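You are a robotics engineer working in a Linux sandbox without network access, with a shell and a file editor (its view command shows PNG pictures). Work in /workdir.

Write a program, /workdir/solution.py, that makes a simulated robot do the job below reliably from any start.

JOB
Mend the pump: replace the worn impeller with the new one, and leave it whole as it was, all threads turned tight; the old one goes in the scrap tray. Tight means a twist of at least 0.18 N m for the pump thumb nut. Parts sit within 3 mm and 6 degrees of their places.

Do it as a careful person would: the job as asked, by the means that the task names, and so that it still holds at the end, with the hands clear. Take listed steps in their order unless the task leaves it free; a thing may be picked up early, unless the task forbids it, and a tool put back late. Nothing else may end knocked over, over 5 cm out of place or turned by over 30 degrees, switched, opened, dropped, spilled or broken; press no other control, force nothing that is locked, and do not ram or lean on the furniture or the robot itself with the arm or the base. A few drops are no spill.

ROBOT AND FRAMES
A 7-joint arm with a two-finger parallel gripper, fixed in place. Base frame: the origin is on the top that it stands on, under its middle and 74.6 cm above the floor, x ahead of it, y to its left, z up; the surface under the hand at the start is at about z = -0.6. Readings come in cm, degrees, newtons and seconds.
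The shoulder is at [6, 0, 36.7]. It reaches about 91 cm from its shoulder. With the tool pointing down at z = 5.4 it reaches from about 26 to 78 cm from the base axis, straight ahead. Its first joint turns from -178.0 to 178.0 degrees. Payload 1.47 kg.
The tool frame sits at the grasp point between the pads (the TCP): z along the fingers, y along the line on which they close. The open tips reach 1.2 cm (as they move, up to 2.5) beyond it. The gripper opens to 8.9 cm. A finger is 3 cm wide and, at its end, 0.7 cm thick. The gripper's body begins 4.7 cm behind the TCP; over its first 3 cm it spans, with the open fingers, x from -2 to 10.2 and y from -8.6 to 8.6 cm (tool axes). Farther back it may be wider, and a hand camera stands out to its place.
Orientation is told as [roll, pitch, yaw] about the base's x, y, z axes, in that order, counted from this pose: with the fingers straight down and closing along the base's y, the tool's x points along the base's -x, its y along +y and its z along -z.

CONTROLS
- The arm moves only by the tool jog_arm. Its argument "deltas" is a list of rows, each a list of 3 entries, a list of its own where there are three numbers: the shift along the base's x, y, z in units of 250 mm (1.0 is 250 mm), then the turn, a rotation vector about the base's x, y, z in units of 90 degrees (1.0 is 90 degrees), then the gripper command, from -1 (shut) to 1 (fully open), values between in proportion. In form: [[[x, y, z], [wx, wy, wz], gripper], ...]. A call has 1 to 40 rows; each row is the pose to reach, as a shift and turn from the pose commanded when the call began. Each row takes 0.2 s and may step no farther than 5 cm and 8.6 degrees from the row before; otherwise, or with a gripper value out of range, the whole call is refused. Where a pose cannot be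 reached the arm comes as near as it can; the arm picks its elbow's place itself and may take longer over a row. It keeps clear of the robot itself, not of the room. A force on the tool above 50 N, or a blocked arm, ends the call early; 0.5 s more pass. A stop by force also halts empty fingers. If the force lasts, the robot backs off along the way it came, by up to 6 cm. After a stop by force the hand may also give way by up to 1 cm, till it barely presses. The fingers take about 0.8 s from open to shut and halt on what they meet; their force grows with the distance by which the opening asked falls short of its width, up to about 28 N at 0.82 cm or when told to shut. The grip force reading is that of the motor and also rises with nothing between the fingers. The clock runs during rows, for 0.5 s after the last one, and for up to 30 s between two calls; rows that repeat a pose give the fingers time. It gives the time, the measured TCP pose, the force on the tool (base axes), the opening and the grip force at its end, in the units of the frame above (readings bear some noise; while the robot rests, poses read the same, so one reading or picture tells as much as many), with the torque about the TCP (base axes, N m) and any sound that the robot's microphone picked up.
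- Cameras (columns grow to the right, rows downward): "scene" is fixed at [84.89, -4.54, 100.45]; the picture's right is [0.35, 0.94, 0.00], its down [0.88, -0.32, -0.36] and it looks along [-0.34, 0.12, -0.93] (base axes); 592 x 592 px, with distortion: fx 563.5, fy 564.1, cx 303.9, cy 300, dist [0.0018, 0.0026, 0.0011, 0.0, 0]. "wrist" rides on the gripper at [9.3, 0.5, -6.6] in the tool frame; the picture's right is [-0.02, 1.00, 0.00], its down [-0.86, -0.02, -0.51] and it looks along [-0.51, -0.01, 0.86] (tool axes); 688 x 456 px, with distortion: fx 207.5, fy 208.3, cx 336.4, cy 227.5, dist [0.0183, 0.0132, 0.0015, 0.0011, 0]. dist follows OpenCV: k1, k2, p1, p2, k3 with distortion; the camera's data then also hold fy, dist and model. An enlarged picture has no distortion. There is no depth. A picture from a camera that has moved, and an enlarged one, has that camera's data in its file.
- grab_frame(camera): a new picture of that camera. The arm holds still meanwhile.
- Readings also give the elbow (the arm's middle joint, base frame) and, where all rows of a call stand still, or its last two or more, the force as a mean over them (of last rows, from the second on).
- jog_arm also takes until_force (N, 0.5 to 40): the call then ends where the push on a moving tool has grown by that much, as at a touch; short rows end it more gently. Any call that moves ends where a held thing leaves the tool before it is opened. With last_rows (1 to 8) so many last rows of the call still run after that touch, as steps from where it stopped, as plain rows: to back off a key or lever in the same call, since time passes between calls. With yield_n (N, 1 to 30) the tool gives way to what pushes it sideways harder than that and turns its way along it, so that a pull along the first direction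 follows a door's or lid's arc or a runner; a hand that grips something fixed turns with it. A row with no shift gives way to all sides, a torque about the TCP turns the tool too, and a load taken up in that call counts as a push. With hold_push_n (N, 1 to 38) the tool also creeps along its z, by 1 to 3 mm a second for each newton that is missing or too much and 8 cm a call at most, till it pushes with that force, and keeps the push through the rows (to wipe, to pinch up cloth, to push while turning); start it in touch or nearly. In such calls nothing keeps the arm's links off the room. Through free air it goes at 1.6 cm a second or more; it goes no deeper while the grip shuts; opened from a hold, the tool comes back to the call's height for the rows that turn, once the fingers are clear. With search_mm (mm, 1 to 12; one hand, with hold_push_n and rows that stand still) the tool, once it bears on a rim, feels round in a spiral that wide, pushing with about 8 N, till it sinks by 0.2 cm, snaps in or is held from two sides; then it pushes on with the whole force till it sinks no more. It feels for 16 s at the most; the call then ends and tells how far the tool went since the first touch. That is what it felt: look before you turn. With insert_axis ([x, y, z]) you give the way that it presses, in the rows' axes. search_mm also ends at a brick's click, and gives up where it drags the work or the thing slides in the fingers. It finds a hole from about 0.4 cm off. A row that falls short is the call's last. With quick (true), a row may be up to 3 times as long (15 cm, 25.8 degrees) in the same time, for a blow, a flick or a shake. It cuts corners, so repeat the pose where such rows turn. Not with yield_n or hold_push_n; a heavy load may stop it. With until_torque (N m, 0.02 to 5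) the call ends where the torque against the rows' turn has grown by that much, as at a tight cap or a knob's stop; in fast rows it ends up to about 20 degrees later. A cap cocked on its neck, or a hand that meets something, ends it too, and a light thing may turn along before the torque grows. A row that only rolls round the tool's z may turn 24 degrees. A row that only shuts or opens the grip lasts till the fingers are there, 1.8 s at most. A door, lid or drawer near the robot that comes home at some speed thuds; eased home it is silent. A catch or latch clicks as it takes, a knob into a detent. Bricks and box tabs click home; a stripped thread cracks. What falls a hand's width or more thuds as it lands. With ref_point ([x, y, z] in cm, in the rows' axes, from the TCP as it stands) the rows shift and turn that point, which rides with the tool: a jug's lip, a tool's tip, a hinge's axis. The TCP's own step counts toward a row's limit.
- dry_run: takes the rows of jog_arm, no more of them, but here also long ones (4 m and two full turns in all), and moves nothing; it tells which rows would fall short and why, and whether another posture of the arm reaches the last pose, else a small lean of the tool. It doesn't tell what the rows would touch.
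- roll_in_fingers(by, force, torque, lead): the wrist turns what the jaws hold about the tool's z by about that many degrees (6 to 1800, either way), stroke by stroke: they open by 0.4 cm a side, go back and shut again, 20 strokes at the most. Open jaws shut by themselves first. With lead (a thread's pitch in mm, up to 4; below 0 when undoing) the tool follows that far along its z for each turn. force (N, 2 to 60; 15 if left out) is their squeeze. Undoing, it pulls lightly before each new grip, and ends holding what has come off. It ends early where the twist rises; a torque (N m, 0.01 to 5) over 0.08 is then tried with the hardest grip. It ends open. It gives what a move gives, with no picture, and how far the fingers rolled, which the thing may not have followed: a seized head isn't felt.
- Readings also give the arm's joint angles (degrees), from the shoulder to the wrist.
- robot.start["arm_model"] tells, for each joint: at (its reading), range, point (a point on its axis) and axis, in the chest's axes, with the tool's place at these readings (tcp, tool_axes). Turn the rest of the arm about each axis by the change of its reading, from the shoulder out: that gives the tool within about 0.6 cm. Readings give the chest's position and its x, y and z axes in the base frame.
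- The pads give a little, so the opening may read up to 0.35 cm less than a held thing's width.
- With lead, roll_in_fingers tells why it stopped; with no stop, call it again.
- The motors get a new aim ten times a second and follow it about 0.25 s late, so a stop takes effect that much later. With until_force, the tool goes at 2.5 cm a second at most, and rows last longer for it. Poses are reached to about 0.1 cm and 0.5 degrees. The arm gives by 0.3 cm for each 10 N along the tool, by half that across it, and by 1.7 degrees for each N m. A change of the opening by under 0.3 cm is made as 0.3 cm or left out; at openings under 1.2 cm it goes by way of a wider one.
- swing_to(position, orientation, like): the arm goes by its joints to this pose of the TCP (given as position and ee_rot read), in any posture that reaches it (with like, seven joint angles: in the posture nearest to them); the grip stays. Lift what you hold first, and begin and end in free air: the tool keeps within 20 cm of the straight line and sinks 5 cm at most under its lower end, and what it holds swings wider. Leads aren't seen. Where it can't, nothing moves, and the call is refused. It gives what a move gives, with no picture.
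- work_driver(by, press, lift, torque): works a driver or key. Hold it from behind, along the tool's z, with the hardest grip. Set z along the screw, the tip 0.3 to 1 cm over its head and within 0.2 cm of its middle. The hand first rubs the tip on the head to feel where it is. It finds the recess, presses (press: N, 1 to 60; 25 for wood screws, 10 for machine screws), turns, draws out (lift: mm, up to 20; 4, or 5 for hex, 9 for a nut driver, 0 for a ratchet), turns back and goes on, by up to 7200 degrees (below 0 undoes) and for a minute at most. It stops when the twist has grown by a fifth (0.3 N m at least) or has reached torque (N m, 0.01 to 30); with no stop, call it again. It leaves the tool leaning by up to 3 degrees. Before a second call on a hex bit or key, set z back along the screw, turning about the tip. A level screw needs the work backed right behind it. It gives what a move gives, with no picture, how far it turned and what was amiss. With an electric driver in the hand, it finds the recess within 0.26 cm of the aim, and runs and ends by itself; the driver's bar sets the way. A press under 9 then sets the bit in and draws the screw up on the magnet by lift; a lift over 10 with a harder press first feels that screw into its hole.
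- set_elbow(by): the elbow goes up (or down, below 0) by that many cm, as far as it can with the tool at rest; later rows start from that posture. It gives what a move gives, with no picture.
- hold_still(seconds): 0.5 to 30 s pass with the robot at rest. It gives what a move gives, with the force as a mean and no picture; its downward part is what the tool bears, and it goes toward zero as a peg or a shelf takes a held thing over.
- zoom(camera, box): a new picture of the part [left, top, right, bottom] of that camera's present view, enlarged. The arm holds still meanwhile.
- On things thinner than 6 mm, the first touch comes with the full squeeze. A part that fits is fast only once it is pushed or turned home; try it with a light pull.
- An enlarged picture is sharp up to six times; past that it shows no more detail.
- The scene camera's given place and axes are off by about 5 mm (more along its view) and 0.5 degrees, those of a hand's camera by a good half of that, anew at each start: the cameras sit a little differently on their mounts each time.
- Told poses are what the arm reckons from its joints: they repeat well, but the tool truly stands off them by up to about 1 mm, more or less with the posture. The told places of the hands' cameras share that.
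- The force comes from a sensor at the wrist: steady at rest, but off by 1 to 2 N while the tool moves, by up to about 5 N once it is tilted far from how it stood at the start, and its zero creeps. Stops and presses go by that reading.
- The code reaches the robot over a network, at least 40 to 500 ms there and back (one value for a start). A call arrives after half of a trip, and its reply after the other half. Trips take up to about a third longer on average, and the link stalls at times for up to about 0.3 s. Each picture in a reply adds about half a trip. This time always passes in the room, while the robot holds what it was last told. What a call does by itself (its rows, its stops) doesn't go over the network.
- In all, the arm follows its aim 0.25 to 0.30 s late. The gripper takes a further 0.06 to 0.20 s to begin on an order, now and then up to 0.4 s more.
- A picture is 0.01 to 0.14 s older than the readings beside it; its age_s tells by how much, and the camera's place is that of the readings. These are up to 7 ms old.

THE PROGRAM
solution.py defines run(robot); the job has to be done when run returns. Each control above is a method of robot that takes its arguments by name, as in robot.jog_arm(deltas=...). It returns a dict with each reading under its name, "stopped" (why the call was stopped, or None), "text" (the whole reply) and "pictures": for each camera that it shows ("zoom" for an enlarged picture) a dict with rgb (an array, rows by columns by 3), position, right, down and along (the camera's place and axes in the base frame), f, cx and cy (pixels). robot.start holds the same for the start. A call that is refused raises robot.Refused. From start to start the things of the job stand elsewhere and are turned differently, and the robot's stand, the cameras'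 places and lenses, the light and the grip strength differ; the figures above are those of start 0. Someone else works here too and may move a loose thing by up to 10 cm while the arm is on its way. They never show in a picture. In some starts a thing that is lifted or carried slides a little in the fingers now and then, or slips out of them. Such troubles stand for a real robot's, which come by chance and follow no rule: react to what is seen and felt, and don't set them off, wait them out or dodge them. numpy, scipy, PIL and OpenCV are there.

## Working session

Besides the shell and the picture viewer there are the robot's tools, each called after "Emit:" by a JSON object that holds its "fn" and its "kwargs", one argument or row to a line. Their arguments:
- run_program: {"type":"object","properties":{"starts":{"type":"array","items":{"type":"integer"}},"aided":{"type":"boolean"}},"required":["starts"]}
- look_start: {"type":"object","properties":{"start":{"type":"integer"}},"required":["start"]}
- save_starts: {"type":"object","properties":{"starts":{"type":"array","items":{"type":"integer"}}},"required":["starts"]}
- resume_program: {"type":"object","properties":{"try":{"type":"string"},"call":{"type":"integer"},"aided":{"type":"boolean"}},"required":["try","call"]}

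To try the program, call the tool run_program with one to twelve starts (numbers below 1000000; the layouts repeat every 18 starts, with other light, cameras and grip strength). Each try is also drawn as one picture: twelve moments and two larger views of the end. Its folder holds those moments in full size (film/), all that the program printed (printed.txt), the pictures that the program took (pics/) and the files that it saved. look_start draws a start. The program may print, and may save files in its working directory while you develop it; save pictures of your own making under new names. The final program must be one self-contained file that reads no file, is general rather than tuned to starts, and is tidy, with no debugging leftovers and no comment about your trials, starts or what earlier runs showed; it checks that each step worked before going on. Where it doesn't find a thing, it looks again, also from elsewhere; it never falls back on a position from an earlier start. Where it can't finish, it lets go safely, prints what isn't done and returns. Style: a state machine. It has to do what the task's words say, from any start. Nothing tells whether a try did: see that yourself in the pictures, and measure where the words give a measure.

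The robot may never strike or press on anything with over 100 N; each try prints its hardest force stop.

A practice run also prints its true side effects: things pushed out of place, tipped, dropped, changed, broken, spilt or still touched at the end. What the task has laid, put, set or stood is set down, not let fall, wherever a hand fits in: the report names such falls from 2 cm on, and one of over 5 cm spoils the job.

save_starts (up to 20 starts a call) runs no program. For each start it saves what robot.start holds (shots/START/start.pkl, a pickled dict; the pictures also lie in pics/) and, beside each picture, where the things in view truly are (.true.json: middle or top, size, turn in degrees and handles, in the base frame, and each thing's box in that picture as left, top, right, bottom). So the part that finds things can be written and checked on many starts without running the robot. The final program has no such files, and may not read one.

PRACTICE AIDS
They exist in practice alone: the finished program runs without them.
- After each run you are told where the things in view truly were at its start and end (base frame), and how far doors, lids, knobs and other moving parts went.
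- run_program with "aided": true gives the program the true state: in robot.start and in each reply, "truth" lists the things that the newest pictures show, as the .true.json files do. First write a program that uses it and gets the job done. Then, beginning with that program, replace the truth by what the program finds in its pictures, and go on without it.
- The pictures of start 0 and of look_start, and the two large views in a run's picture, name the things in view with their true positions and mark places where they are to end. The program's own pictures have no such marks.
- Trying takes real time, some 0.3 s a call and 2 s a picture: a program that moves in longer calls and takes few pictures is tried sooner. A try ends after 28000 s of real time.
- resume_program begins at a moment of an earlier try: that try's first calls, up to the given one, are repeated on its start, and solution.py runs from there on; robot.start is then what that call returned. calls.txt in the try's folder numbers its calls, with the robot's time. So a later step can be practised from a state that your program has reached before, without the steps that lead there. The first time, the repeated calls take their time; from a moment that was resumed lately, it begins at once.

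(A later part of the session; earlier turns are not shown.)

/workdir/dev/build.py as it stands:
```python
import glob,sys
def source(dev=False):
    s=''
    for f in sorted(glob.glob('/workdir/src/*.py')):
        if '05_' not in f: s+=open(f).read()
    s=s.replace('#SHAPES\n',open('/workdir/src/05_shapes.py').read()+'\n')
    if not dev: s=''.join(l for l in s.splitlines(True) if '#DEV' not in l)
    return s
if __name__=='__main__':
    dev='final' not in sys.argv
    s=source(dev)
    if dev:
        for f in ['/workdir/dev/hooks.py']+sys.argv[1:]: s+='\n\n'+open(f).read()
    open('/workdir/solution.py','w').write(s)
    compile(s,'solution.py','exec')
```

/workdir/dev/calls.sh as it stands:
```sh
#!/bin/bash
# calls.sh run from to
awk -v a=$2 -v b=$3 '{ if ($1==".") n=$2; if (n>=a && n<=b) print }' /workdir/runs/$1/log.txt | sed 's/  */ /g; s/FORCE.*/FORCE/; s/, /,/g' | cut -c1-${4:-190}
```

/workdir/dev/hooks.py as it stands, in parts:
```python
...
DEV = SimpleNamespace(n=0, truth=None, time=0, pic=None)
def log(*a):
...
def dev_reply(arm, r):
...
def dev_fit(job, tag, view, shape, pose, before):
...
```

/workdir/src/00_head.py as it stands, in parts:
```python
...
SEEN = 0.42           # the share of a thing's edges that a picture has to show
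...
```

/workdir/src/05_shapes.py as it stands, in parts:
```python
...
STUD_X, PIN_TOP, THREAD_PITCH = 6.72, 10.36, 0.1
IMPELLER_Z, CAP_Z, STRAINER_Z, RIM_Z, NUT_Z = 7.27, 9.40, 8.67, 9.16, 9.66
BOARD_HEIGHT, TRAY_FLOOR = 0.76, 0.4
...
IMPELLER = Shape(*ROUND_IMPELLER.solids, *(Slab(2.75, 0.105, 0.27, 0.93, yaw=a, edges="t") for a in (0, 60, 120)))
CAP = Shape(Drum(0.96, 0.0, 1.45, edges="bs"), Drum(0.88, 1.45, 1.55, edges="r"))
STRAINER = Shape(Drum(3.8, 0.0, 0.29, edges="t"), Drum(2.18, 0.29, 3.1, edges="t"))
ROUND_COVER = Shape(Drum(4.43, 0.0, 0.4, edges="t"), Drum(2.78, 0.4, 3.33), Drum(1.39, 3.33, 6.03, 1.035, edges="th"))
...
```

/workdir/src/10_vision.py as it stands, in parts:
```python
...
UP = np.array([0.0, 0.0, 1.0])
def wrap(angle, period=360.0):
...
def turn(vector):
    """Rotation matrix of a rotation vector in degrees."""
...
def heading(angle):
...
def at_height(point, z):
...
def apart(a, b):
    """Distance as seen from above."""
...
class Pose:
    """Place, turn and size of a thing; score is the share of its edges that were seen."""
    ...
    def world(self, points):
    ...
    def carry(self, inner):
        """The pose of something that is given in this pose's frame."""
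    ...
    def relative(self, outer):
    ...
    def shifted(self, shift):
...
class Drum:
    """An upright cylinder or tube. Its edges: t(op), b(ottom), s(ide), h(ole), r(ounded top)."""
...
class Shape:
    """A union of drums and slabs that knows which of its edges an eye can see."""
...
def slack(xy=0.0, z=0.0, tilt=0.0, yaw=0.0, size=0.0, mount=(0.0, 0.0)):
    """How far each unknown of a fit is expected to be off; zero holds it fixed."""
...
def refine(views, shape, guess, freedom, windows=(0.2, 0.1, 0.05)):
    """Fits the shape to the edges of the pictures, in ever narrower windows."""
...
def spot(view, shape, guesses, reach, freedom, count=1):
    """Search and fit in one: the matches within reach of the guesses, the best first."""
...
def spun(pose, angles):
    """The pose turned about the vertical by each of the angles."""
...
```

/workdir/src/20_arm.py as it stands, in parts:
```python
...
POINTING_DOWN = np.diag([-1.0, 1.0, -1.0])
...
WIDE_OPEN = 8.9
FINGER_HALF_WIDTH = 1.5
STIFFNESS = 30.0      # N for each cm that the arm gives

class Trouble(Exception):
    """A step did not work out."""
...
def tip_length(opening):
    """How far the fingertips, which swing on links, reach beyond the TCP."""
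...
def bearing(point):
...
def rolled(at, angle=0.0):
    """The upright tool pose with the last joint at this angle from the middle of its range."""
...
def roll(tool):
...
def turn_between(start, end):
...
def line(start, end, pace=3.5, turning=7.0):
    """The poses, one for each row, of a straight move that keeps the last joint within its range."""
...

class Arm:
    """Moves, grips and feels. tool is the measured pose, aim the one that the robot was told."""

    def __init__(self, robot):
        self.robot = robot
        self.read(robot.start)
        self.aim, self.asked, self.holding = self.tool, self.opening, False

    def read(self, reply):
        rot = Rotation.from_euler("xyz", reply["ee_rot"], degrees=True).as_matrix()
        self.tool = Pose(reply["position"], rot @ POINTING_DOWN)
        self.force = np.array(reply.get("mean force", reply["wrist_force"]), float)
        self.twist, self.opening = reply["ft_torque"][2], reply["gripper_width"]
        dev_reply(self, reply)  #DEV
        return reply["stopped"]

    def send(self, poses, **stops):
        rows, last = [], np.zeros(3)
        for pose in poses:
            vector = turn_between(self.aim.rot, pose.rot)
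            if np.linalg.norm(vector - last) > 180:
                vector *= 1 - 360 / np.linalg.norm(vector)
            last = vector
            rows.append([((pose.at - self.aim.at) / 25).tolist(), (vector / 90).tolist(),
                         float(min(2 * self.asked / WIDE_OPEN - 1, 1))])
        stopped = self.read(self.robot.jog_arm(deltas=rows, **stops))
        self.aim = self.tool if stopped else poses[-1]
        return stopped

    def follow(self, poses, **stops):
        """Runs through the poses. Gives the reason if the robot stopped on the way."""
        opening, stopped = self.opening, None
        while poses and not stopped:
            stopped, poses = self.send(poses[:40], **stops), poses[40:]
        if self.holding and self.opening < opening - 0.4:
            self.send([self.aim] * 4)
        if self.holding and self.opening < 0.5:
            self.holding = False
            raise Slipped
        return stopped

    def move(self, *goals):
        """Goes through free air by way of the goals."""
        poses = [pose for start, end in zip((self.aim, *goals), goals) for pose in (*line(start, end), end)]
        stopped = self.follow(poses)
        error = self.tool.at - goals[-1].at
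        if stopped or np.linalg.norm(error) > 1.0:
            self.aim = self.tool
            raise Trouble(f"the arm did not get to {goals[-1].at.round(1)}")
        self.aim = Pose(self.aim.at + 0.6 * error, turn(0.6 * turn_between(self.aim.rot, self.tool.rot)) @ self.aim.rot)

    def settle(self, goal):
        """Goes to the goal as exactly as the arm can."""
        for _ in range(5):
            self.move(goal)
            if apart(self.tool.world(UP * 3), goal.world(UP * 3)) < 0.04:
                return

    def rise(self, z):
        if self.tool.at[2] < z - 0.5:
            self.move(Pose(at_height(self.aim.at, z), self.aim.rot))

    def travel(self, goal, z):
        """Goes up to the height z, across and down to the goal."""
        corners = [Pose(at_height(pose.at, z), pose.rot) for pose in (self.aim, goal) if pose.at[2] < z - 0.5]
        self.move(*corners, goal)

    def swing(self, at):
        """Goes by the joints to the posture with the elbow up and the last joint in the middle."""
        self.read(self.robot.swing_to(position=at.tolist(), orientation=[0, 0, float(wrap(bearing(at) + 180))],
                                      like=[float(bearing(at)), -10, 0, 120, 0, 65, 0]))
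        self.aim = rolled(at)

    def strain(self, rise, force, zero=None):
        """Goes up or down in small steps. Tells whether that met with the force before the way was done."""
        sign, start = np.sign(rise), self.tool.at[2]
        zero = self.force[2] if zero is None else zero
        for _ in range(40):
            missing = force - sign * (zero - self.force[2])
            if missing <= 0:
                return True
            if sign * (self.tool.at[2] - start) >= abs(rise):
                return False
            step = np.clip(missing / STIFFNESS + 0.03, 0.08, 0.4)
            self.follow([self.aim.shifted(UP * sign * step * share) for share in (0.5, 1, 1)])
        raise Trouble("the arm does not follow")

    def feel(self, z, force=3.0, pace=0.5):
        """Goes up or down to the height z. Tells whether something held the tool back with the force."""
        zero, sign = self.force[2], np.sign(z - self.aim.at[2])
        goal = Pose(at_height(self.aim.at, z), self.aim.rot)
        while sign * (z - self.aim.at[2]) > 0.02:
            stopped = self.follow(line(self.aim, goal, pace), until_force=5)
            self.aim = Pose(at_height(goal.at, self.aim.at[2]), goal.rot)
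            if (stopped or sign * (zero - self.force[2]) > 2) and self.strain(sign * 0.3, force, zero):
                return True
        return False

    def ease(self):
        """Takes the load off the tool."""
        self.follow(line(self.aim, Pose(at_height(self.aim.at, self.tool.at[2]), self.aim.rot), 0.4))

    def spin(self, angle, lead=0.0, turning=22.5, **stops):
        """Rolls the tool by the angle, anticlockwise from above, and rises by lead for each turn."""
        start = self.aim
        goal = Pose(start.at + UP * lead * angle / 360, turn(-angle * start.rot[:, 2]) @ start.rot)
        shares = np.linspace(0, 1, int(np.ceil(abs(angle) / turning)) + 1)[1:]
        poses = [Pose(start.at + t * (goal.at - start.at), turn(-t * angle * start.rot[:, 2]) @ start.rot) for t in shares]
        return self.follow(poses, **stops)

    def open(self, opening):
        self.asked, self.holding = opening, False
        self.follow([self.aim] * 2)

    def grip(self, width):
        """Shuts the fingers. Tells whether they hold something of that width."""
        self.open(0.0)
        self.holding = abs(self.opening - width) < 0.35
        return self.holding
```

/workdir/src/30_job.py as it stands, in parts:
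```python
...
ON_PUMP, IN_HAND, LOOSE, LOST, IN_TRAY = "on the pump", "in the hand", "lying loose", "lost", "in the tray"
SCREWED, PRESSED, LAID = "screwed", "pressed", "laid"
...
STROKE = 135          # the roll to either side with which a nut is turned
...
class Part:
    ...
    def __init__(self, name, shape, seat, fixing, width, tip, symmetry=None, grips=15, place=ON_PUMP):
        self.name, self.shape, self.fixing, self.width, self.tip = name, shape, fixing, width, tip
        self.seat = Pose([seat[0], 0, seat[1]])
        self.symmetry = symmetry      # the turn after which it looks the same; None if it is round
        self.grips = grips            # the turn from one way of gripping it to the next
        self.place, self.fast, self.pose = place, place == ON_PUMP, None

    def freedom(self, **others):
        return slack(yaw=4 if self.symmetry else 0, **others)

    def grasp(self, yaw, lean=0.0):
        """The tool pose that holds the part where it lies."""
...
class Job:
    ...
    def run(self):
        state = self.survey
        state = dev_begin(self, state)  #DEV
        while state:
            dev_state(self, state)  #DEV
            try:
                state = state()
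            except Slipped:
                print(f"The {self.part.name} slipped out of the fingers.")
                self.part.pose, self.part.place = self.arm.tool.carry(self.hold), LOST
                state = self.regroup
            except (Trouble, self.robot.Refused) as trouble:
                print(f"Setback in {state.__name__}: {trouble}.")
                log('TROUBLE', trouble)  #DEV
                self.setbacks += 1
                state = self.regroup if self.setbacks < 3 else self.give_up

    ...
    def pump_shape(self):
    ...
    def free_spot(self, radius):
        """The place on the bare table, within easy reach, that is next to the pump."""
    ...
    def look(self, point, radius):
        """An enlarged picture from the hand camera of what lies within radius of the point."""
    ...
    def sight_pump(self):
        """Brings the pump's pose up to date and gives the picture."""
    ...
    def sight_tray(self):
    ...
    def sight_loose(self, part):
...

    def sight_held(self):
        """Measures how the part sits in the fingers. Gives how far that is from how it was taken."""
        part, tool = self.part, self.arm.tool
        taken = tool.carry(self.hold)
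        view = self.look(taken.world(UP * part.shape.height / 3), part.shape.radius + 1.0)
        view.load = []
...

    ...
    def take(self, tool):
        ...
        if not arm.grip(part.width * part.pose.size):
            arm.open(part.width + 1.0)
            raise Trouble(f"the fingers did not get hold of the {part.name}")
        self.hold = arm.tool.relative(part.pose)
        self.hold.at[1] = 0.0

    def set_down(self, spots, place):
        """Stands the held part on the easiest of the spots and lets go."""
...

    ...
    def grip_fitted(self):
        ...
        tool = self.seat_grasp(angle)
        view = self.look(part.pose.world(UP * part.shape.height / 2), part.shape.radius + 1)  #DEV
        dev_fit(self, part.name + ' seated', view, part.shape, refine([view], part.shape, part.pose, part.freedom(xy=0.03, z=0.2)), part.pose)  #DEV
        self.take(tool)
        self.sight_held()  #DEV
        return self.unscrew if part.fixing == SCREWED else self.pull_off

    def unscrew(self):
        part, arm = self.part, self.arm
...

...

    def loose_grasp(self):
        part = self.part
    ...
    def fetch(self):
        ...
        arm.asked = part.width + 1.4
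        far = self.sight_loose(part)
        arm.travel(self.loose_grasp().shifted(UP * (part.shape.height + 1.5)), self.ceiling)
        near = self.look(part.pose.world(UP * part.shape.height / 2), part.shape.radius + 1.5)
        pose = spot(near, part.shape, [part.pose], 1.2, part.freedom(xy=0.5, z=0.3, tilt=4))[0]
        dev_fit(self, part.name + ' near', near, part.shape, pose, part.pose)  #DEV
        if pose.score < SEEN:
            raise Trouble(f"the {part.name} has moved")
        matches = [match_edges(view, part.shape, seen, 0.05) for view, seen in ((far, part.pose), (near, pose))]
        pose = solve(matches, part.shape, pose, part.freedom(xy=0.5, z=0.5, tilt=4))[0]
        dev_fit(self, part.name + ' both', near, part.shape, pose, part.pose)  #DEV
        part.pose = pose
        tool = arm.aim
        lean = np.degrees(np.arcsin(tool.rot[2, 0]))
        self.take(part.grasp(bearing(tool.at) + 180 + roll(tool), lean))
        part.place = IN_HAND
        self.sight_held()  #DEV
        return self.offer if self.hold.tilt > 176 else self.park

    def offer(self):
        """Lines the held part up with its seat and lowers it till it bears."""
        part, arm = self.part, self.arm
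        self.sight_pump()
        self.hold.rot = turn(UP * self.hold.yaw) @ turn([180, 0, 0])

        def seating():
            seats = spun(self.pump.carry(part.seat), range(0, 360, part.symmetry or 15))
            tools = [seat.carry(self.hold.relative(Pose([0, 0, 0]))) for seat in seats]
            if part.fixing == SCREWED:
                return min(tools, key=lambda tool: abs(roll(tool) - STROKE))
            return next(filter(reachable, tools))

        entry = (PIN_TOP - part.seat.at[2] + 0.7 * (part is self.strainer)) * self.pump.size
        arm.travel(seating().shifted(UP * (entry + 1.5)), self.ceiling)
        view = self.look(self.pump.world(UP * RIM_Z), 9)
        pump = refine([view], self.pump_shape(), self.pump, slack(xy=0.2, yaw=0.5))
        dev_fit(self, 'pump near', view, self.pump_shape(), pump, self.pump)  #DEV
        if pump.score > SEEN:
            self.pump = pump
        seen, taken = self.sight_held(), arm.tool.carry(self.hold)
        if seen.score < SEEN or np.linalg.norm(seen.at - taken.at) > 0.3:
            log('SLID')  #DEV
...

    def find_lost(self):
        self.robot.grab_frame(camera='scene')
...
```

```bash
cd /workdir
python3 - <<'E'
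import re
p='/workdir/src/05_shapes.py'; s=open(p).read()
s=s.replace('''CAP = Shape(Drum(0.96, 0.0, 1.45, edges="bs"), Drum(0.88, 1.45, 1.55, edges="r"))''','''CAP = Shape(Drum(0.96, 0.0, 1.45, edges="bs"), Drum(0.885, 1.45, 1.59, edges="r"), Drum(0.7, 1.59, 1.66, edges=""))''')
s=s.replace('''Drum(2.18, 0.29, 3.1, edges="t"))''','''Drum(2.18, 0.29, 3.07, edges="r"))''')
open(p,'w').write(s)
p='/workdir/src/20_arm.py'; s=open(p).read()
a=s.index('class Arm:')
s=s[:a]+'''class Arm:
    """Moves, grips and feels. tool is the measured pose, aim the one that the robot was told."""

    def __init__(self, robot):
        self.robot = robot
        self.read(robot.start)
        self.aim, self.asked, self.idle, self.holding = self.tool, self.opening, self.force, False

    def read(self, reply):
        rot = Rotation.from_euler("xyz", reply["ee_rot"], degrees=True).as_matrix()
        self.tool = Pose(reply["position"], rot @ POINTING_DOWN)
        self.force = np.array(reply["wrist_force"], float)
        self.twist, self.opening = reply["ft_torque"][2], reply["gripper_width"]
        dev_reply(self, reply)  #DEV
        return reply["stopped"]

    @property
    def load(self):
        """The force on the tool, less what the sensor last read in free air."""
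        return self.force - self.idle

    def send(self, poses, **stops):
        rows, last = [], np.zeros(3)
        for pose in poses:
            vector = turn_between(self.aim.rot, pose.rot)
            if np.linalg.norm(vector - last) > 180:
                vector *= 1 - 360 / np.linalg.norm(vector)
            last = vector
            rows.append([((pose.at - self.aim.at) / 25).tolist(), (vector / 90).tolist(),
                         float(min(2 * self.asked / WIDE_OPEN - 1, 1))])
        stopped = self.read(self.robot.jog_arm(deltas=rows, **stops))
        self.aim = self.tool if stopped else poses[-1]
        return stopped

    def follow(self, poses, **stops):
        """Runs through the poses. Gives the reason if the robot stopped on the way."""
        opening, stopped = self.opening, None
        while poses and not stopped:
            stopped, poses = self.send(poses[:40], **stops), poses[40:]
        if self.holding and self.opening < opening - 0.3:
            self.send([self.aim] * 4)
        if self.holding and self.opening < 0.5:
            self.holding = False
            raise Slipped
        return stopped

    def move(self, *goals):
        """Goes through free air by way of the goals."""
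        poses = [pose for start, end in zip((self.aim, *goals), goals) for pose in (*line(start, end), end)]
        stopped = self.follow(poses)
        error = self.tool.at - goals[-1].at
        if stopped or np.linalg.norm(error) > 1.0:
            self.aim = self.tool
            raise Trouble(f"the arm did not get to {goals[-1].at.round(1)}")
        self.aim = Pose(self.aim.at + error / 2, turn(turn_between(self.aim.rot, self.tool.rot) / 2) @ self.aim.rot)
        self.idle = self.force

    def settle(self, goal):
        """Goes to the goal as exactly as the play of the joints allows."""
        for _ in range(3):
            self.move(goal)
            if apart(self.tool.world(UP * 3), goal.world(UP * 3)) < 0.07:
                return

    def rise(self, z):
        if self.tool.at[2] < z - 0.5:
            self.move(Pose(at_height(self.aim.at, z), self.aim.rot))

    def travel(self, goal, z):
        """Goes up to the height z, across and down to the goal."""
        corners = [Pose(at_height(pose.at, z), pose.rot) for pose in (self.aim, goal) if pose.at[2] < z - 0.5]
        self.move(*corners, goal)

    def swing(self, at):
        """Goes by the joints to the posture with the elbow up and the last joint in the middle."""
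        self.read(self.robot.swing_to(position=at.tolist(), orientation=[0, 0, float(wrap(bearing(at) + 180))],
                                      like=[float(bearing(at)), -10, 0, 120, 0, 65, 0]))
        self.aim = rolled(at)

    def give_way(self):
        """The sideways shift that takes the side load off the tool."""
        return SIDE_GIVE * at_height(self.load, 0)

    def strain(self, rise, force):
        """Goes up or down in small steps, giving way to the side. Tells whether the force held it back."""
        sign, start = np.sign(rise), self.tool.at[2]
        for _ in range(25):
            missing = force + sign * self.load[2]
            if missing <= 0:
                return True
            if sign * (self.tool.at[2] - start) >= abs(rise):
                return False
            step = UP * sign * np.clip(GIVE * missing + 0.05, 0.1, 0.35) + self.give_way()
            self.follow([self.aim.shifted(step / 2), self.aim.shifted(step)])
        raise Trouble("the arm does not follow")

    def feel(self, z, force=3.0, pace=0.5):
        """Goes up or down to the height z. Tells whether something held the tool back with the force."""
        sign, bearing_on = np.sign(z - self.tool.at[2]), False
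        while sign * (z - self.tool.at[2]) > 0:
            if not bearing_on:
                goal = Pose(at_height(self.aim.at, z), self.aim.rot)
                stopped = self.follow(line(self.aim, goal, pace), until_force=5)
                self.aim = Pose(at_height(goal.at, self.aim.at[2]), goal.rot)
                if not stopped and -sign * self.load[2] < 2:
                    break
            if self.strain(sign * 0.25, force):
                return True
            bearing_on = -sign * self.load[2] > 2
        return False

    def ease(self):
        """Takes the load off the tool."""
        self.follow(line(self.aim, Pose(self.tool.at, self.aim.rot), 0.4))

    def spin(self, angle, lead=0.0, turning=22.5, **stops):
        """Rolls the tool by the angle, anticlockwise from above, and rises by lead for each turn."""
        start = self.aim.shifted(self.give_way())
        angles = np.linspace(0, angle, int(np.ceil(abs(angle) / turning)) + 1)
        return self.follow([Pose(start.at + UP * lead * a / 360, turn(-a * start.rot[:, 2]) @ start.rot)
                            for a in angles], **stops)

    def open(self, opening):
        self.asked, self.holding = opening, False
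        self.follow([self.aim])

    def grip(self, width):
        """Shuts the fingers. Tells whether they hold something of that width."""
        self.open(0.0)
        self.holding = abs(self.opening - width) < 0.35
        return self.holding
'''
s=s.replace('STIFFNESS = 30.0      # N for each cm that the arm gives','GIVE, SIDE_GIVE = 0.035, 0.025  # cm for each N on the tool')
open(p,'w').write(s)
p='/workdir/src/30_job.py'; s=open(p).read()
a=s.index('    def sight_held(self):'); b=s.index('    def set_down(')
s=s[:a]+'''    def sight_seated(self):
        """How far the part stands above its seat on the pump; None if it is not seen there."""
        part = self.part
        seat = self.pump.carry(part.seat)
        view = self.look(seat.world(UP * part.shape.height / 2), part.shape.radius + 1)
        fits = [refine([view], part.shape, seat.shifted(UP * z), part.freedom(xy=0.03, z=0.3)) for z in (0, 0.3, 0.6)]
        pose = max(fits, key=lambda fit: fit.score)
        dev_fit(self, part.name + ' seated', view, part.shape, pose, seat)  #DEV
        return pose.at[2] - seat.at[2] if pose.score > SEEN else None

    def sight_held(self):
        """Measures how the part sits in the fingers. Tells whether it is seen there, along the tool."""
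        part, tool = self.part, self.arm.tool
        taken = tool.carry(self.hold)
        view = self.look(taken.world(UP * part.shape.height / 3), part.shape.radius + 1.0)
        view.load = []
        pose = spot(view, part.shape, [taken], 1.2, part.freedom(xy=0.2, z=0.2, tilt=4))[0]
        dev_fit(self, part.name + ' held', view, part.shape, pose, taken)  #DEV
        if pose.score < SEEN:
            return False
        self.hold = tool.relative(pose)
        if self.hold.tilt < 180 - part.askew:
            return False
        self.hold.rot = turn(UP * self.hold.yaw) @ turn([180, 0, 0])
        pose = refine([view], part.shape, tool.carry(self.hold), part.freedom(xy=0.2, z=0.2), (0.1, 0.05))
        dev_fit(self, part.name + ' straight', view, part.shape, pose, taken)  #DEV
        self.hold = tool.relative(pose)
        return True

    # ------------------------------------------------------------ handling

    def take(self, tool):
        """Comes down on the part from just above it and grips it."""
        part, arm = self.part, self.arm
        arm.settle(Pose(at_height(tool.at, arm.aim.at[2]), tool.rot))
        if arm.feel(tool.at[2]) and arm.tool.at[2] > tool.at[2] + 0.3:
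            raise Trouble(f"the fingers met something over the {part.name}")
        self.grip()
        self.hold = arm.tool.relative(part.pose)
        self.hold.at[1] = 0.0

    def grip(self):
        if not self.arm.grip(self.part.width * self.pump.size):
            raise Trouble(f"the fingers did not get hold of the {self.part.name}")

    def let_go(self):
        self.arm.open(self.part.width * self.pump.size + 0.8)

'''+s[b:]
s=s.replace('''        arm.open(part.width + 1.0)

    # ---''','''        self.let_go()
        arm.rise(self.ceiling)

    # ---''')
s=s.replace('''        self.place, self.fast, self.pose = place, place == ON_PUMP, None
''','''        self.place, self.fast, self.pose = place, place == ON_PUMP, None
        self.askew = min(4.0, np.degrees(0.25 / shape.radius))  # the tilt with which it may be put in
        self.easy_strokes = 0         # for a nut, the strokes that are known to run free
''')
s=s.replace('''        view = self.look(part.pose.world(UP * part.shape.height / 2), part.shape.radius + 1)  #DEV
        dev_fit(self, part.name + ' seated', view, part.shape, refine([view], part.shape, part.pose, part.freedom(xy=0.03, z=0.2)), part.pose)  #DEV
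        self.take(tool)
        self.sight_held()  #DEV
''','''        if part.fixing == SCREWED:
            proud = UP * (self.sight_seated() or 0.0)
            tool, part.pose = tool.shifted(proud), part.pose.shifted(proud)
        self.take(tool)
''')
a=s.index('    def unscrew(self):'); b=s.index('    def loose_grasp(')
s=s[:a]+'''    def on_thread(self):
        """Tries the held nut with a light pull."""
        arm, z = self.arm, self.arm.aim.at[2]
        held_back = arm.strain(0.5, 3.0)
        if held_back:
            arm.follow([Pose(at_height(arm.aim.at, z), arm.aim.rot)])
        return held_back

    def regrip(self, angle):
        self.let_go()
        self.arm.spin(angle - roll(self.arm.aim))
        self.arm.idle = self.arm.force
        twist = self.arm.twist
        self.grip()
        return twist

    def unscrew(self):
        part = self.part
        for _ in range(14):
            self.arm.spin(2 * STROKE, THREAD_PITCH)
            if not self.on_thread():
                part.place, part.fast = IN_HAND, False
                return self.park
            part.easy_strokes += 1
            self.regrip(-STROKE)
        raise Trouble("the nut does not come off")

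    def pull_off(self):
        part, arm = self.part, self.arm
        seated = arm.tool.at[2]
        if arm.feel(seated + PIN_TOP - part.seat.at[2] + 0.4, 18.0, pace=0.3) or arm.load[2] < -5:
            arm.feel(seated - 0.5)
            self.let_go()
            raise Trouble(f"the {part.name} does not come off")
        part.place, part.fast = IN_HAND, False
        return self.choose

    def park(self):
        self.arm.rise(self.ceiling)  #DEV
        self.sight_held()  #DEV
        self.set_down([self.free_spot(self.part.shape.radius)], LOOSE)
        return self.choose

    def scrap(self):
        self.sight_tray()
        self.sight_held()  #DEV
        middle = self.tray.world(UP * TRAY_FLOOR)
        self.set_down([middle, middle - 1.3 * heading(bearing(middle))], IN_TRAY)
        return self.choose

'''+s[b:]
a=s.index("        far = self.sight_loose(part)"); b=s.index('    def find_lost(')
s=s[:a]+'''        self.sight_loose(part)
        tool = self.loose_grasp()
        arm.travel(tool.shifted(UP * (part.shape.height + 1.5)), self.ceiling)
        near = self.look(part.pose.world(UP * part.shape.height / 2), part.shape.radius + 1.5)
        pose = spot(near, part.shape, [part.pose], 1.2, part.freedom(xy=0.5, z=0.3, tilt=4))[0]
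        dev_fit(self, part.name + ' near', near, part.shape, pose, part.pose)  #DEV
        if pose.score < SEEN:
            raise Trouble(f"the {part.name} has moved")
        part.pose = pose
        lean = np.degrees(np.arcsin(tool.rot[2, 0]))
        self.take(part.grasp(bearing(tool.at) + 180 + roll(tool), lean))
        part.place = IN_HAND
        return self.offer if self.sight_held() else self.park

    def offer(self):
        """Lines the held part up with its seat and lowers it till it bears."""
        part, arm = self.part, self.arm
        self.sight_pump()

        def seating():
            seats = spun(self.pump.carry(part.seat), range(0, 360, part.symmetry or 15))
            tools = [seat.carry(self.hold.relative(Pose([0, 0, 0]))) for seat in seats]
            if part.fixing == SCREWED:
                return min(tools, key=lambda tool: abs(roll(tool) - STROKE))
            return next(filter(reachable, tools))

        entry = (PIN_TOP - part.seat.at[2] + 0.7 * (part is self.strainer)) * self.pump.size
        arm.travel(seating().shifted(UP * (entry + 1.5)), self.ceiling)
        view = self.look(self.pump.world(UP * RIM_Z), 9)
        pump = refine([view], self.pump_shape(), self.pump, slack(xy=0.2, yaw=0.5))
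        dev_fit(self, 'pump near', view, self.pump_shape(), pump, self.pump)  #DEV
        if pump.score > SEEN:
            self.pump = pump
        if not self.sight_held():
            log('SLID')  #DEV
            return self.park
        tool = seating()
        arm.settle(tool.shifted(UP * (entry + 0.4)))
        arm.feel(tool.at[2] - 0.5, 20.0 if part.fixing == PRESSED else 4.0, pace=0.15)
        gap = arm.tool.at[2] - tool.at[2]
        log('offer gap', gap)  #DEV
        if part.fixing == SCREWED:
            return self.start_thread
        arm.ease()
        if gap > 0.5 and not arm.strain(0.4, 5.0):
            raise Trouble(f"the {part.name} does not go in")
        self.let_go()
        part.place = ON_PUMP
        return self.press_home

    def press_home(self):
        """Presses on top of the part with the fingertips, which also tells how high it sits."""
        part, arm = self.part, self.arm
        top = self.pump.carry(part.seat).world(UP * part.shape.height) + UP * tip_length(0)
        arm.rise(top[2] + 1.5)
        if part is self.cap:
            self.sight_seated()  #DEV
            arm.open(0.0)
            arm.settle(Pose(top + UP * 0.8, arm.aim.rot))
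            arm.feel(top[2] - 0.5, 36.0, pace=0.15)
            log('press gap', arm.tool.at[2] - top[2])  #DEV
            arm.rise(top[2] + 1.5)
        gap = self.sight_seated()
        if gap is None or gap > 0.2:
            raise Trouble(f"the {part.name} is not down on its seat")
        part.fast = True
        return self.choose

    def start_thread(self):
        part, arm = self.part, self.arm
        arm.spin(-2 * STROKE, THREAD_PITCH, turning=12, until_torque=0.15)
        arm.ease()
        if not self.on_thread():
            raise Trouble("the nut did not catch its thread")
        part.place = ON_PUMP
        return self.tighten

    def tighten(self):
        part, arm = self.part, self.arm
        for _ in range(12):
            idle = self.regrip(STROKE)
            part.easy_strokes -= 1
            if arm.spin(-2 * STROKE, THREAD_PITCH, turning=22.5 if part.easy_strokes > 1 else 9, until_torque=0.12):
                if roll(arm.aim) < 30 - STROKE:
                    idle = self.regrip(0)
                for _ in range(12):
                    arm.spin(-2.5)
                    if arm.twist - idle > 0.3:
                        self.let_go()
                        arm.rise(arm.tool.at[2] + 3)
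                        self.sight_seated()
                        part.fast = True
                        return self.choose
        raise Trouble("the nut does not come tight")

'''+s[b:]
s=s.replace("self.setbacks < 3","self.setbacks < 6")
open(p,'w').write(s)
E
python3 dev/build.py; cat > dev/sum.sh <<'E'
#!/bin/bash
# sum.sh runindex : troubles, slides, sounds
for d in /workdir/runs/$1_start*; do echo "== $(basename $d)"; grep -E 'TROUBLE|SLID|SLIP|heard: [^ps]|left|gap' $d/log.txt | sed 's/  */ /g; s/, /,/g' | cut -c1-200 | tr '\n' ';' | sed 's/offer gap /g/g; s/press gap /p/g'; echo; done
E
chmod +x dev/sum.sh
```

```text
(no output)
```

Emit:
{"fn": "run_program", "kwargs": {
  "starts": [0,3,12,1,2,4,5,6],
  "aided": true
}}

```text
start 0: the program ran to its end; ended at 430 s after 261 calls; force stops 0; side effects: none; picture: runs/012_start0/film.png
truly, at the start (base frame, cm): drain pump middle [45.0, 10.6, 4.6], turned -68.0 degrees; new impeller middle [31.9, 21.7, 1.0], turned -60.0 degrees; lint strainer middle [44.3, 10.3, 9.7], turned -68.0 degrees; pump cover middle [44.3, 10.3, 11.7], turned -68.0 degrees; pump thumb nut middle [41.7, 16.6, 10.1], turned -13.0 degrees; pump thumb nut middle [46.9, 4.1, 10.1], turned 61.0 degrees; drainer scrap top [75.7, 10.9, -0.2], turned 22.0 degrees; spare part board middle [29.0, 15.9, -0.2], turned -4.0 degrees; scrap tray middle [75.7, 10.9, 0.9], turned 22.0 degrees; pump leaflet middle [48.0, 51.5, 12.7], turned -4.0 degrees
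truly, at the end (base frame, cm): drain pump middle [44.7, 10.6, 4.6], turned -66.0 degrees; new impeller middle [44.0, 10.3, 10.0], turned 60.0 degrees; lint strainer middle [39.1, -9.5, 0.9], turned -105.0 degrees; pump cover middle [61.2, 26.5, 2.5], turned 30.0 degrees; shaft cap middle [59.9, 12.2, 0.2], turned 166.0 degrees; pump thumb nut middle [46.4, 27.4, 0.3], turned 41.0 degrees; pump thumb nut middle [60.3, 4.6, 0.3], turned 82.0 degrees; worn impeller middle [74.7, 10.6, 0.9], turned -118.0 degrees; drainer scrap top [75.7, 10.9, -0.2], turned 22.0 degrees; spare part board middle [29.0, 15.9, -0.2], turned -4.0 degrees; scrap tray middle [75.7, 10.9, 0.9], turned 22.0 degrees; pump leaflet middle [48.0, 51.5, 12.7], turned -4.0 degrees
Setback in press_home: the new impeller is not down on its seat.
Setback in press_home: the new impeller is not down on its seat.
Setback in press_home: the new impeller is not down on its seat.
Setback in press_home: the new impeller is not down on its seat.
Setback in press_home: the new impeller is not down on its seat.
Setback in press_home: the new impeller is not down on its seat.
Not done.

start 3: the program ran to its end; ended at 242 s after 135 calls; force stops 0; side effects: none; picture: runs/012_start3/film.png
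truly, at the start (base frame, cm): drain pump middle [51.5, 30.2, 4.3], turned 130.0 degrees; new impeller middle [73.4, 21.2, 1.0], turned -105.0 degrees; lint strainer middle [52.1, 30.7, 9.2], turned 130.0 degrees; pump cover middle [52.1, 30.7, 11.1], turned 130.0 degrees; pump thumb nut middle [56.3, 25.7, 9.6], turned -130.0 degrees; pump thumb nut middle [47.8, 35.7, 9.5], turned 1.0 degrees; drainer scrap top [31.3, 31.2, -0.4], turned 152.0 degrees; scrap tray middle [31.3, 31.2, 0.7], turned 152.0 degrees
truly, at the end (base frame, cm): drain pump middle [51.4, 30.1, 4.3], turned 130.0 degrees; new impeller middle [73.4, 21.2, 1.0], turned -105.0 degrees; lint strainer middle [51.9, 30.6, 9.2], turned 131.0 degrees; pump cover middle [51.9, 30.6, 11.1], turned 130.0 degrees; pump thumb nut middle [62.5, 37.8, 0.4], turned 82.0 degrees; pump thumb nut middle [44.2, 45.7, 0.1], turned -21.0 degrees; drainer scrap top [31.3, 31.2, -0.4], turned 152.0 degrees; spare part board middle [72.5, 23.6, -0.4], turned 175.0 degrees; scrap tray middle [31.3, 31.2, 0.7], turned 152.0 degrees; pump leaflet middle [52.7, -8.8, 12.5], turned 174.0 degrees
The thumb nut slipped out of the fingers.
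Not done.

start 12: the program ran to its end; ended at 279 s after 159 calls; force stops 0; side effects: none; picture: runs/012_start12/film.png
truly, at the start (base frame, cm): drain pump middle [44.8, 4.5, 4.4], turned 32.0 degrees; new impeller middle [20.4, 7.8, 1.0], turned -123.0 degrees; lint strainer middle [45.2, 3.8, 9.6], turned 32.0 degrees; pump cover middle [45.2, 3.8, 11.6], turned 32.0 degrees; pump thumb nut middle [39.3, 0.1, 9.9], turned 32.0 degrees; pump thumb nut middle [51.1, 7.4, 9.9], turned 32.0 degrees; drainer scrap top [69.5, 8.9, -0.5], turned -36.0 degrees; spare part board middle [20.9, 10.9, -0.5], turned -20.0 degrees
truly, at the end (base frame, cm): drain pump middle [43.8, 4.3, 4.4], turned 30.0 degrees; new impeller middle [20.4, 7.8, 1.0], turned -123.0 degrees; lint strainer middle [44.1, 3.7, 9.6], turned 28.0 degrees; pump cover middle [44.1, 3.7, 11.6], turned 30.0 degrees; pump thumb nut middle [32.2, -7.3, 0.0], turned 158.0 degrees; pump thumb nut middle [50.3, 19.9, 0.0], turned -67.0 degrees; drainer scrap top [69.5, 8.9, -0.5], turned -36.0 degrees; spare part board middle [20.9, 10.9, -0.5], turned -20.0 degrees; scrap tray middle [69.5, 8.9, 0.6], turned -36.0 degrees
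The cover slipped out of the fingers.
Not done.

start 1: the program ran to its end; ended at 1018 s after 544 calls; force stops 0; side effects: none; picture: runs/012_start1/film.png
truly, at the start (base frame, cm): 
truly, at the end (base frame, cm): 
The pump is mended.

start 2: the program ran to its end; ended at 689 s after 441 calls; force stops 0; side effects: none; picture: runs/012_start2/film.png
truly, at the start (base frame, cm): drain pump middle [43.6, 19.5, 5.0], turned 13.0 degrees; new impeller middle [23.2, 16.3, 1.6], turned 52.0 degrees; lint strainer middle [43.8, 18.8, 10.0], turned 13.0 degrees; pump cover middle [43.8, 18.8, 12.0], turned 13.0 degrees; pump thumb nut middle [37.2, 17.2, 10.4], turned -89.0 degrees; pump thumb nut middle [50.4, 20.3, 10.3], turned 13.0 degrees; drainer scrap top [69.7, 20.2, 0.2], turned 3.0 degrees; spare part board middle [23.4, 20.2, 0.2], turned -7.0 degrees
truly, at the end (base frame, cm): drain pump middle [43.4, 19.4, 5.0], turned 13.0 degrees; lint strainer middle [43.7, 18.7, 10.0], turned 13.0 degrees; pump cover middle [43.7, 18.7, 12.0], turned 13.0 degrees; pump thumb nut middle [37.0, 17.2, 10.3], turned -119.0 degrees; pump thumb nut middle [47.2, 31.8, 0.7], turned -18.0 degrees; worn impeller middle [69.8, 20.1, 1.3], turned -5.0 degrees; drainer scrap top [69.7, 20.2, 0.2], turned 3.0 degrees; pump leaflet middle [42.8, 56.0, 13.1], turned -1.0 degrees; scrap tray middle [69.7, 20.2, 1.3], turned 3.0 degrees; spare part board middle [23.4, 20.2, 0.2], turned -7.0 degrees
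Setback in offer: the new impeller does not go in.
The thumb nut slipped out of the fingers.
Not done.

start 4: the program ran to its end; ended at 455 s after 245 calls; force stops 0; side effects: none; picture: runs/012_start4/film.png
truly, at the start (base frame, cm): drain pump middle [41.0, 11.5, 4.5], turned -16.0 degrees; new impeller middle [19.3, 14.2, 1.0], turned 18.0 degrees; lint strainer middle [40.8, 10.7, 9.6], turned -16.0 degrees; pump cover middle [40.8, 10.7, 11.7], turned -16.0 degrees; pump thumb nut middle [34.1, 12.6, 9.9], turned -16.0 degrees; pump thumb nut middle [47.4, 8.8, 10.1], turned 136.0 degrees; drainer scrap top [63.6, 17.3, -0.4], turned 4.0 degrees; scrap tray middle [63.6, 17.3, 0.7], turned 4.0 degrees; spare part board middle [22.9, 15.0, -0.4], turned 4.0 degrees
truly, at the end (base frame, cm): drain pump middle [40.8, 11.3, 4.5], turned -16.0 degrees; new impeller middle [19.3, 14.2, 1.0], turned 18.0 degrees; lint strainer middle [38.7, -8.4, 0.8], turned -45.0 degrees; pump cover middle [47.7, 30.7, 2.3], turned 30.0 degrees; shaft cap middle [49.9, -7.4, 0.0], turned -74.0 degrees; pump thumb nut middle [32.8, 25.8, 0.1], turned -114.0 degrees; pump thumb nut middle [56.7, 2.8, 0.1], turned 158.0 degrees; worn impeller middle [63.5, 17.3, 0.7], turned -13.0 degrees; drainer scrap top [63.6, 17.3, -0.4], turned 4.0 degrees; spare part board middle [22.9, 15.0, -0.4], turned 4.0 degrees; pump leaflet middle [42.8, 52.3, 12.5], turned -3.0 degrees; scrap tray middle [63.6, 17.3, 0.7], turned 4.0 degrees; purple t-shirt middle [-5.6, 51.4, 2.4], its own corners (two of the hem, then the upper outer ends) [[-5.2, 45.2, -0.7], [-5.1, 50.6, -0.6], [4.6, 54.5, -0.7], [-12.7, 46.2, -0.7]], the middle of its top edge [-4.1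, 60.4, -0.4], 19% lying open
Setback in fetch: the fingers did not get hold of the new impeller.
Setback in regroup: the arm did not get to [19.3 14.4 19.6].
Setback in fetch: the fingers did not get hold of the new impeller.
Setback in regroup: the arm did not get to [19.3 14.4 19.6].
Setback in regroup: the arm did not get to [19.4 14.3 19.6].
Setback in regroup: the arm did not get to [19.4 14.3 19.6].
Not done.

start 5: the program ran to its end; ended at 212 s after 114 calls; force stops 0; side effects: none; picture: runs/012_start5/film.png
truly, at the start (base frame, cm): drain pump middle [42.0, 19.6, 4.7], turned -51.0 degrees; new impeller middle [18.9, 15.8, 1.4], turned -77.0 degrees; lint strainer middle [41.3, 19.1, 9.7], turned -51.0 degrees; pump cover middle [41.3, 19.1, 11.7], turned -51.0 degrees; pump thumb nut middle [37.1, 24.4, 10.1], turned -178.0 degrees; pump thumb nut middle [45.6, 13.9, 10.2], turned 145.0 degrees; drainer scrap top [65.2, 10.5, -0.1], turned -20.0 degrees; pump leaflet middle [43.6, 49.3, 12.8], turned -6.0 degrees; spare part board middle [18.1, 12.3, -0.1], turned -10.0 degrees; purple t-shirt middle [-6.0, 51.9, 2.8], its own corners (two of the hem, then the upper outer ends) [[-6.1, 45.7, -0.3], [-5.6, 51.0, -0.3], [4.4, 54.2, -0.4], [-13.5, 47.3, -0.4]], the middle of its top edge [-3.9, 60.8, 0.0], 19% lying open
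truly, at the end (base frame, cm): drain pump middle [41.8, 19.6, 4.7], turned -51.0 degrees; new impeller middle [18.9, 15.8, 1.4], turned -77.0 degrees; pump cover middle [41.3, 19.2, 11.7], turned -51.0 degrees; pump thumb nut middle [28.4, 30.3, 0.4], turned -43.0 degrees; pump thumb nut middle [45.5, 13.8, 10.5], turned 46.0 degrees; drainer scrap top [65.2, 10.5, -0.1], turned -20.0 degrees; spare part board middle [18.1, 12.3, -0.1], turned -10.0 degrees; scrap tray middle [65.2, 10.5, 1.0], turned -20.0 degrees; pump leaflet middle [43.6, 49.3, 12.8], turned -6.0 degrees
The thumb nut slipped out of the fingers.
Not done.

start 6: the program ran to its end; ended at 859 s after 481 calls; force stops 0; side effects: none; picture: runs/012_start6/film.png
truly, at the start (base frame, cm): drain pump middle [38.5, 19.4, 4.6], turned -60.0 degrees; new impeller middle [20.4, 19.0, 1.2], turned 100.0 degrees; lint strainer middle [37.8, 19.0, 9.7], turned -60.0 degrees; pump cover middle [37.8, 19.0, 11.7], turned -60.0 degrees; pump thumb nut middle [34.4, 24.9, 10.0], turned -60.0 degrees; pump thumb nut middle [41.2, 13.1, 10.2], turned -100.0 degrees; drainer scrap top [59.6, 19.2, -0.2], turned 30.0 degrees; scrap tray middle [59.6, 19.2, 0.9], turned 30.0 degrees; pump leaflet middle [31.2, 54.8, 12.6], turned 5.0 degrees; spare part board middle [16.2, 17.0, -0.2], turned 17.0 degrees
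truly, at the end (base frame, cm): drain pump middle [38.1, 19.3, 4.6], turned -59.0 degrees; lint strainer middle [37.4, 19.0, 9.7], turned -60.0 degrees; pump cover middle [37.4, 18.8, 11.7], turned -59.0 degrees; pump thumb nut middle [33.9, 24.7, 10.0], turned 40.0 degrees; pump thumb nut middle [40.9, 13.0, 10.0], turned -104.0 degrees; worn impeller middle [59.7, 19.0, 0.9], turned -60.0 degrees; drainer scrap top [59.6, 19.2, -0.2], turned 30.0 degrees; spare part board middle [16.2, 17.0, -0.2], turned 17.0 degrees; scrap tray middle [59.6, 19.2, 0.9], turned 30.0 degrees; pump leaflet middle [31.2, 54.8, 12.6], turned 5.0 degrees
Setback in fetch: the thumb nut has moved.
The pump is mended.
```

```bash
cd /workdir; dev/sum.sh 012
```

```text
== 012_start0
g2.108;TROUBLE the new impeller is not down on its seat;TROUBLE the new impeller is not down on its seat;TROUBLE the new impeller is not down on its seat;TROUBLE the new impeller is not down on its seat;TROUBLE the new impeller is not down on its seat;TROUBLE the new impeller is not down on its seat;
== 012_start1
g-0.05;g-0.114;p-0.012;g-0.051;g-0.017;g0.687;g0.709;
== 012_start12
 . 154 274.9 move<rise [44.18,3.62,19.67] [-0.1,0.0,-150.1] F [0.2,-0.2,0.3] T -0.01 w 2.6 stopped in row 3: the held thing left the tool; the commanded pose is now the measured one;
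== 012_start2
g3.202;TROUBLE the new impeller does not go in;g0.157;g-0.085;p0.002;g-0.073;g0.007;g0.398; . 435 683.6 move<travel [51.8,33.81,14.87] [-0.2,0.0,-150.3] F [-0.5,-0.3,-0.3] T -0.01 w 0.0 stopped in row 5: the held thing left the tool; the commanded pose is now the measured one;
== 012_start3
 . 130 233.9 move<rise [56.31,25.5,19.71] [0.1,-0.1,-18.0] F [0.0,-0.1,-0.1] T 0.0 w 0.0 heard: thud stopped in row 3: the held thing left the tool; the commanded pose is now the measured one;
== 012_start4
TROUBLE the fingers did not get hold of the new impeller;TROUBLE the arm did not get to [19.3 14.4 19.6];TROUBLE the fingers did not get hold of the new impeller;TROUBLE the arm did not get to [19.3 14.4 19.6];TROUBLE the arm did not get to [19.4 14.3 19.6];TROUBLE the arm did not get to [19.4 14.3 19.6];
== 012_start5
 . 109 203.3 move<rise [45.37,13.82,19.97] [-0.1,0.0,-25.9] F [0.3,0.7,-0.3] T 0.02 w 0.0 stopped in row 3: the held thing left the tool; the commanded pose is now the measured one;
== 012_start6
g-0.045;g-0.118;p-0.056;g-0.043;g0.013;TROUBLE the thumb nut has moved;g0.663;g0.604;
```

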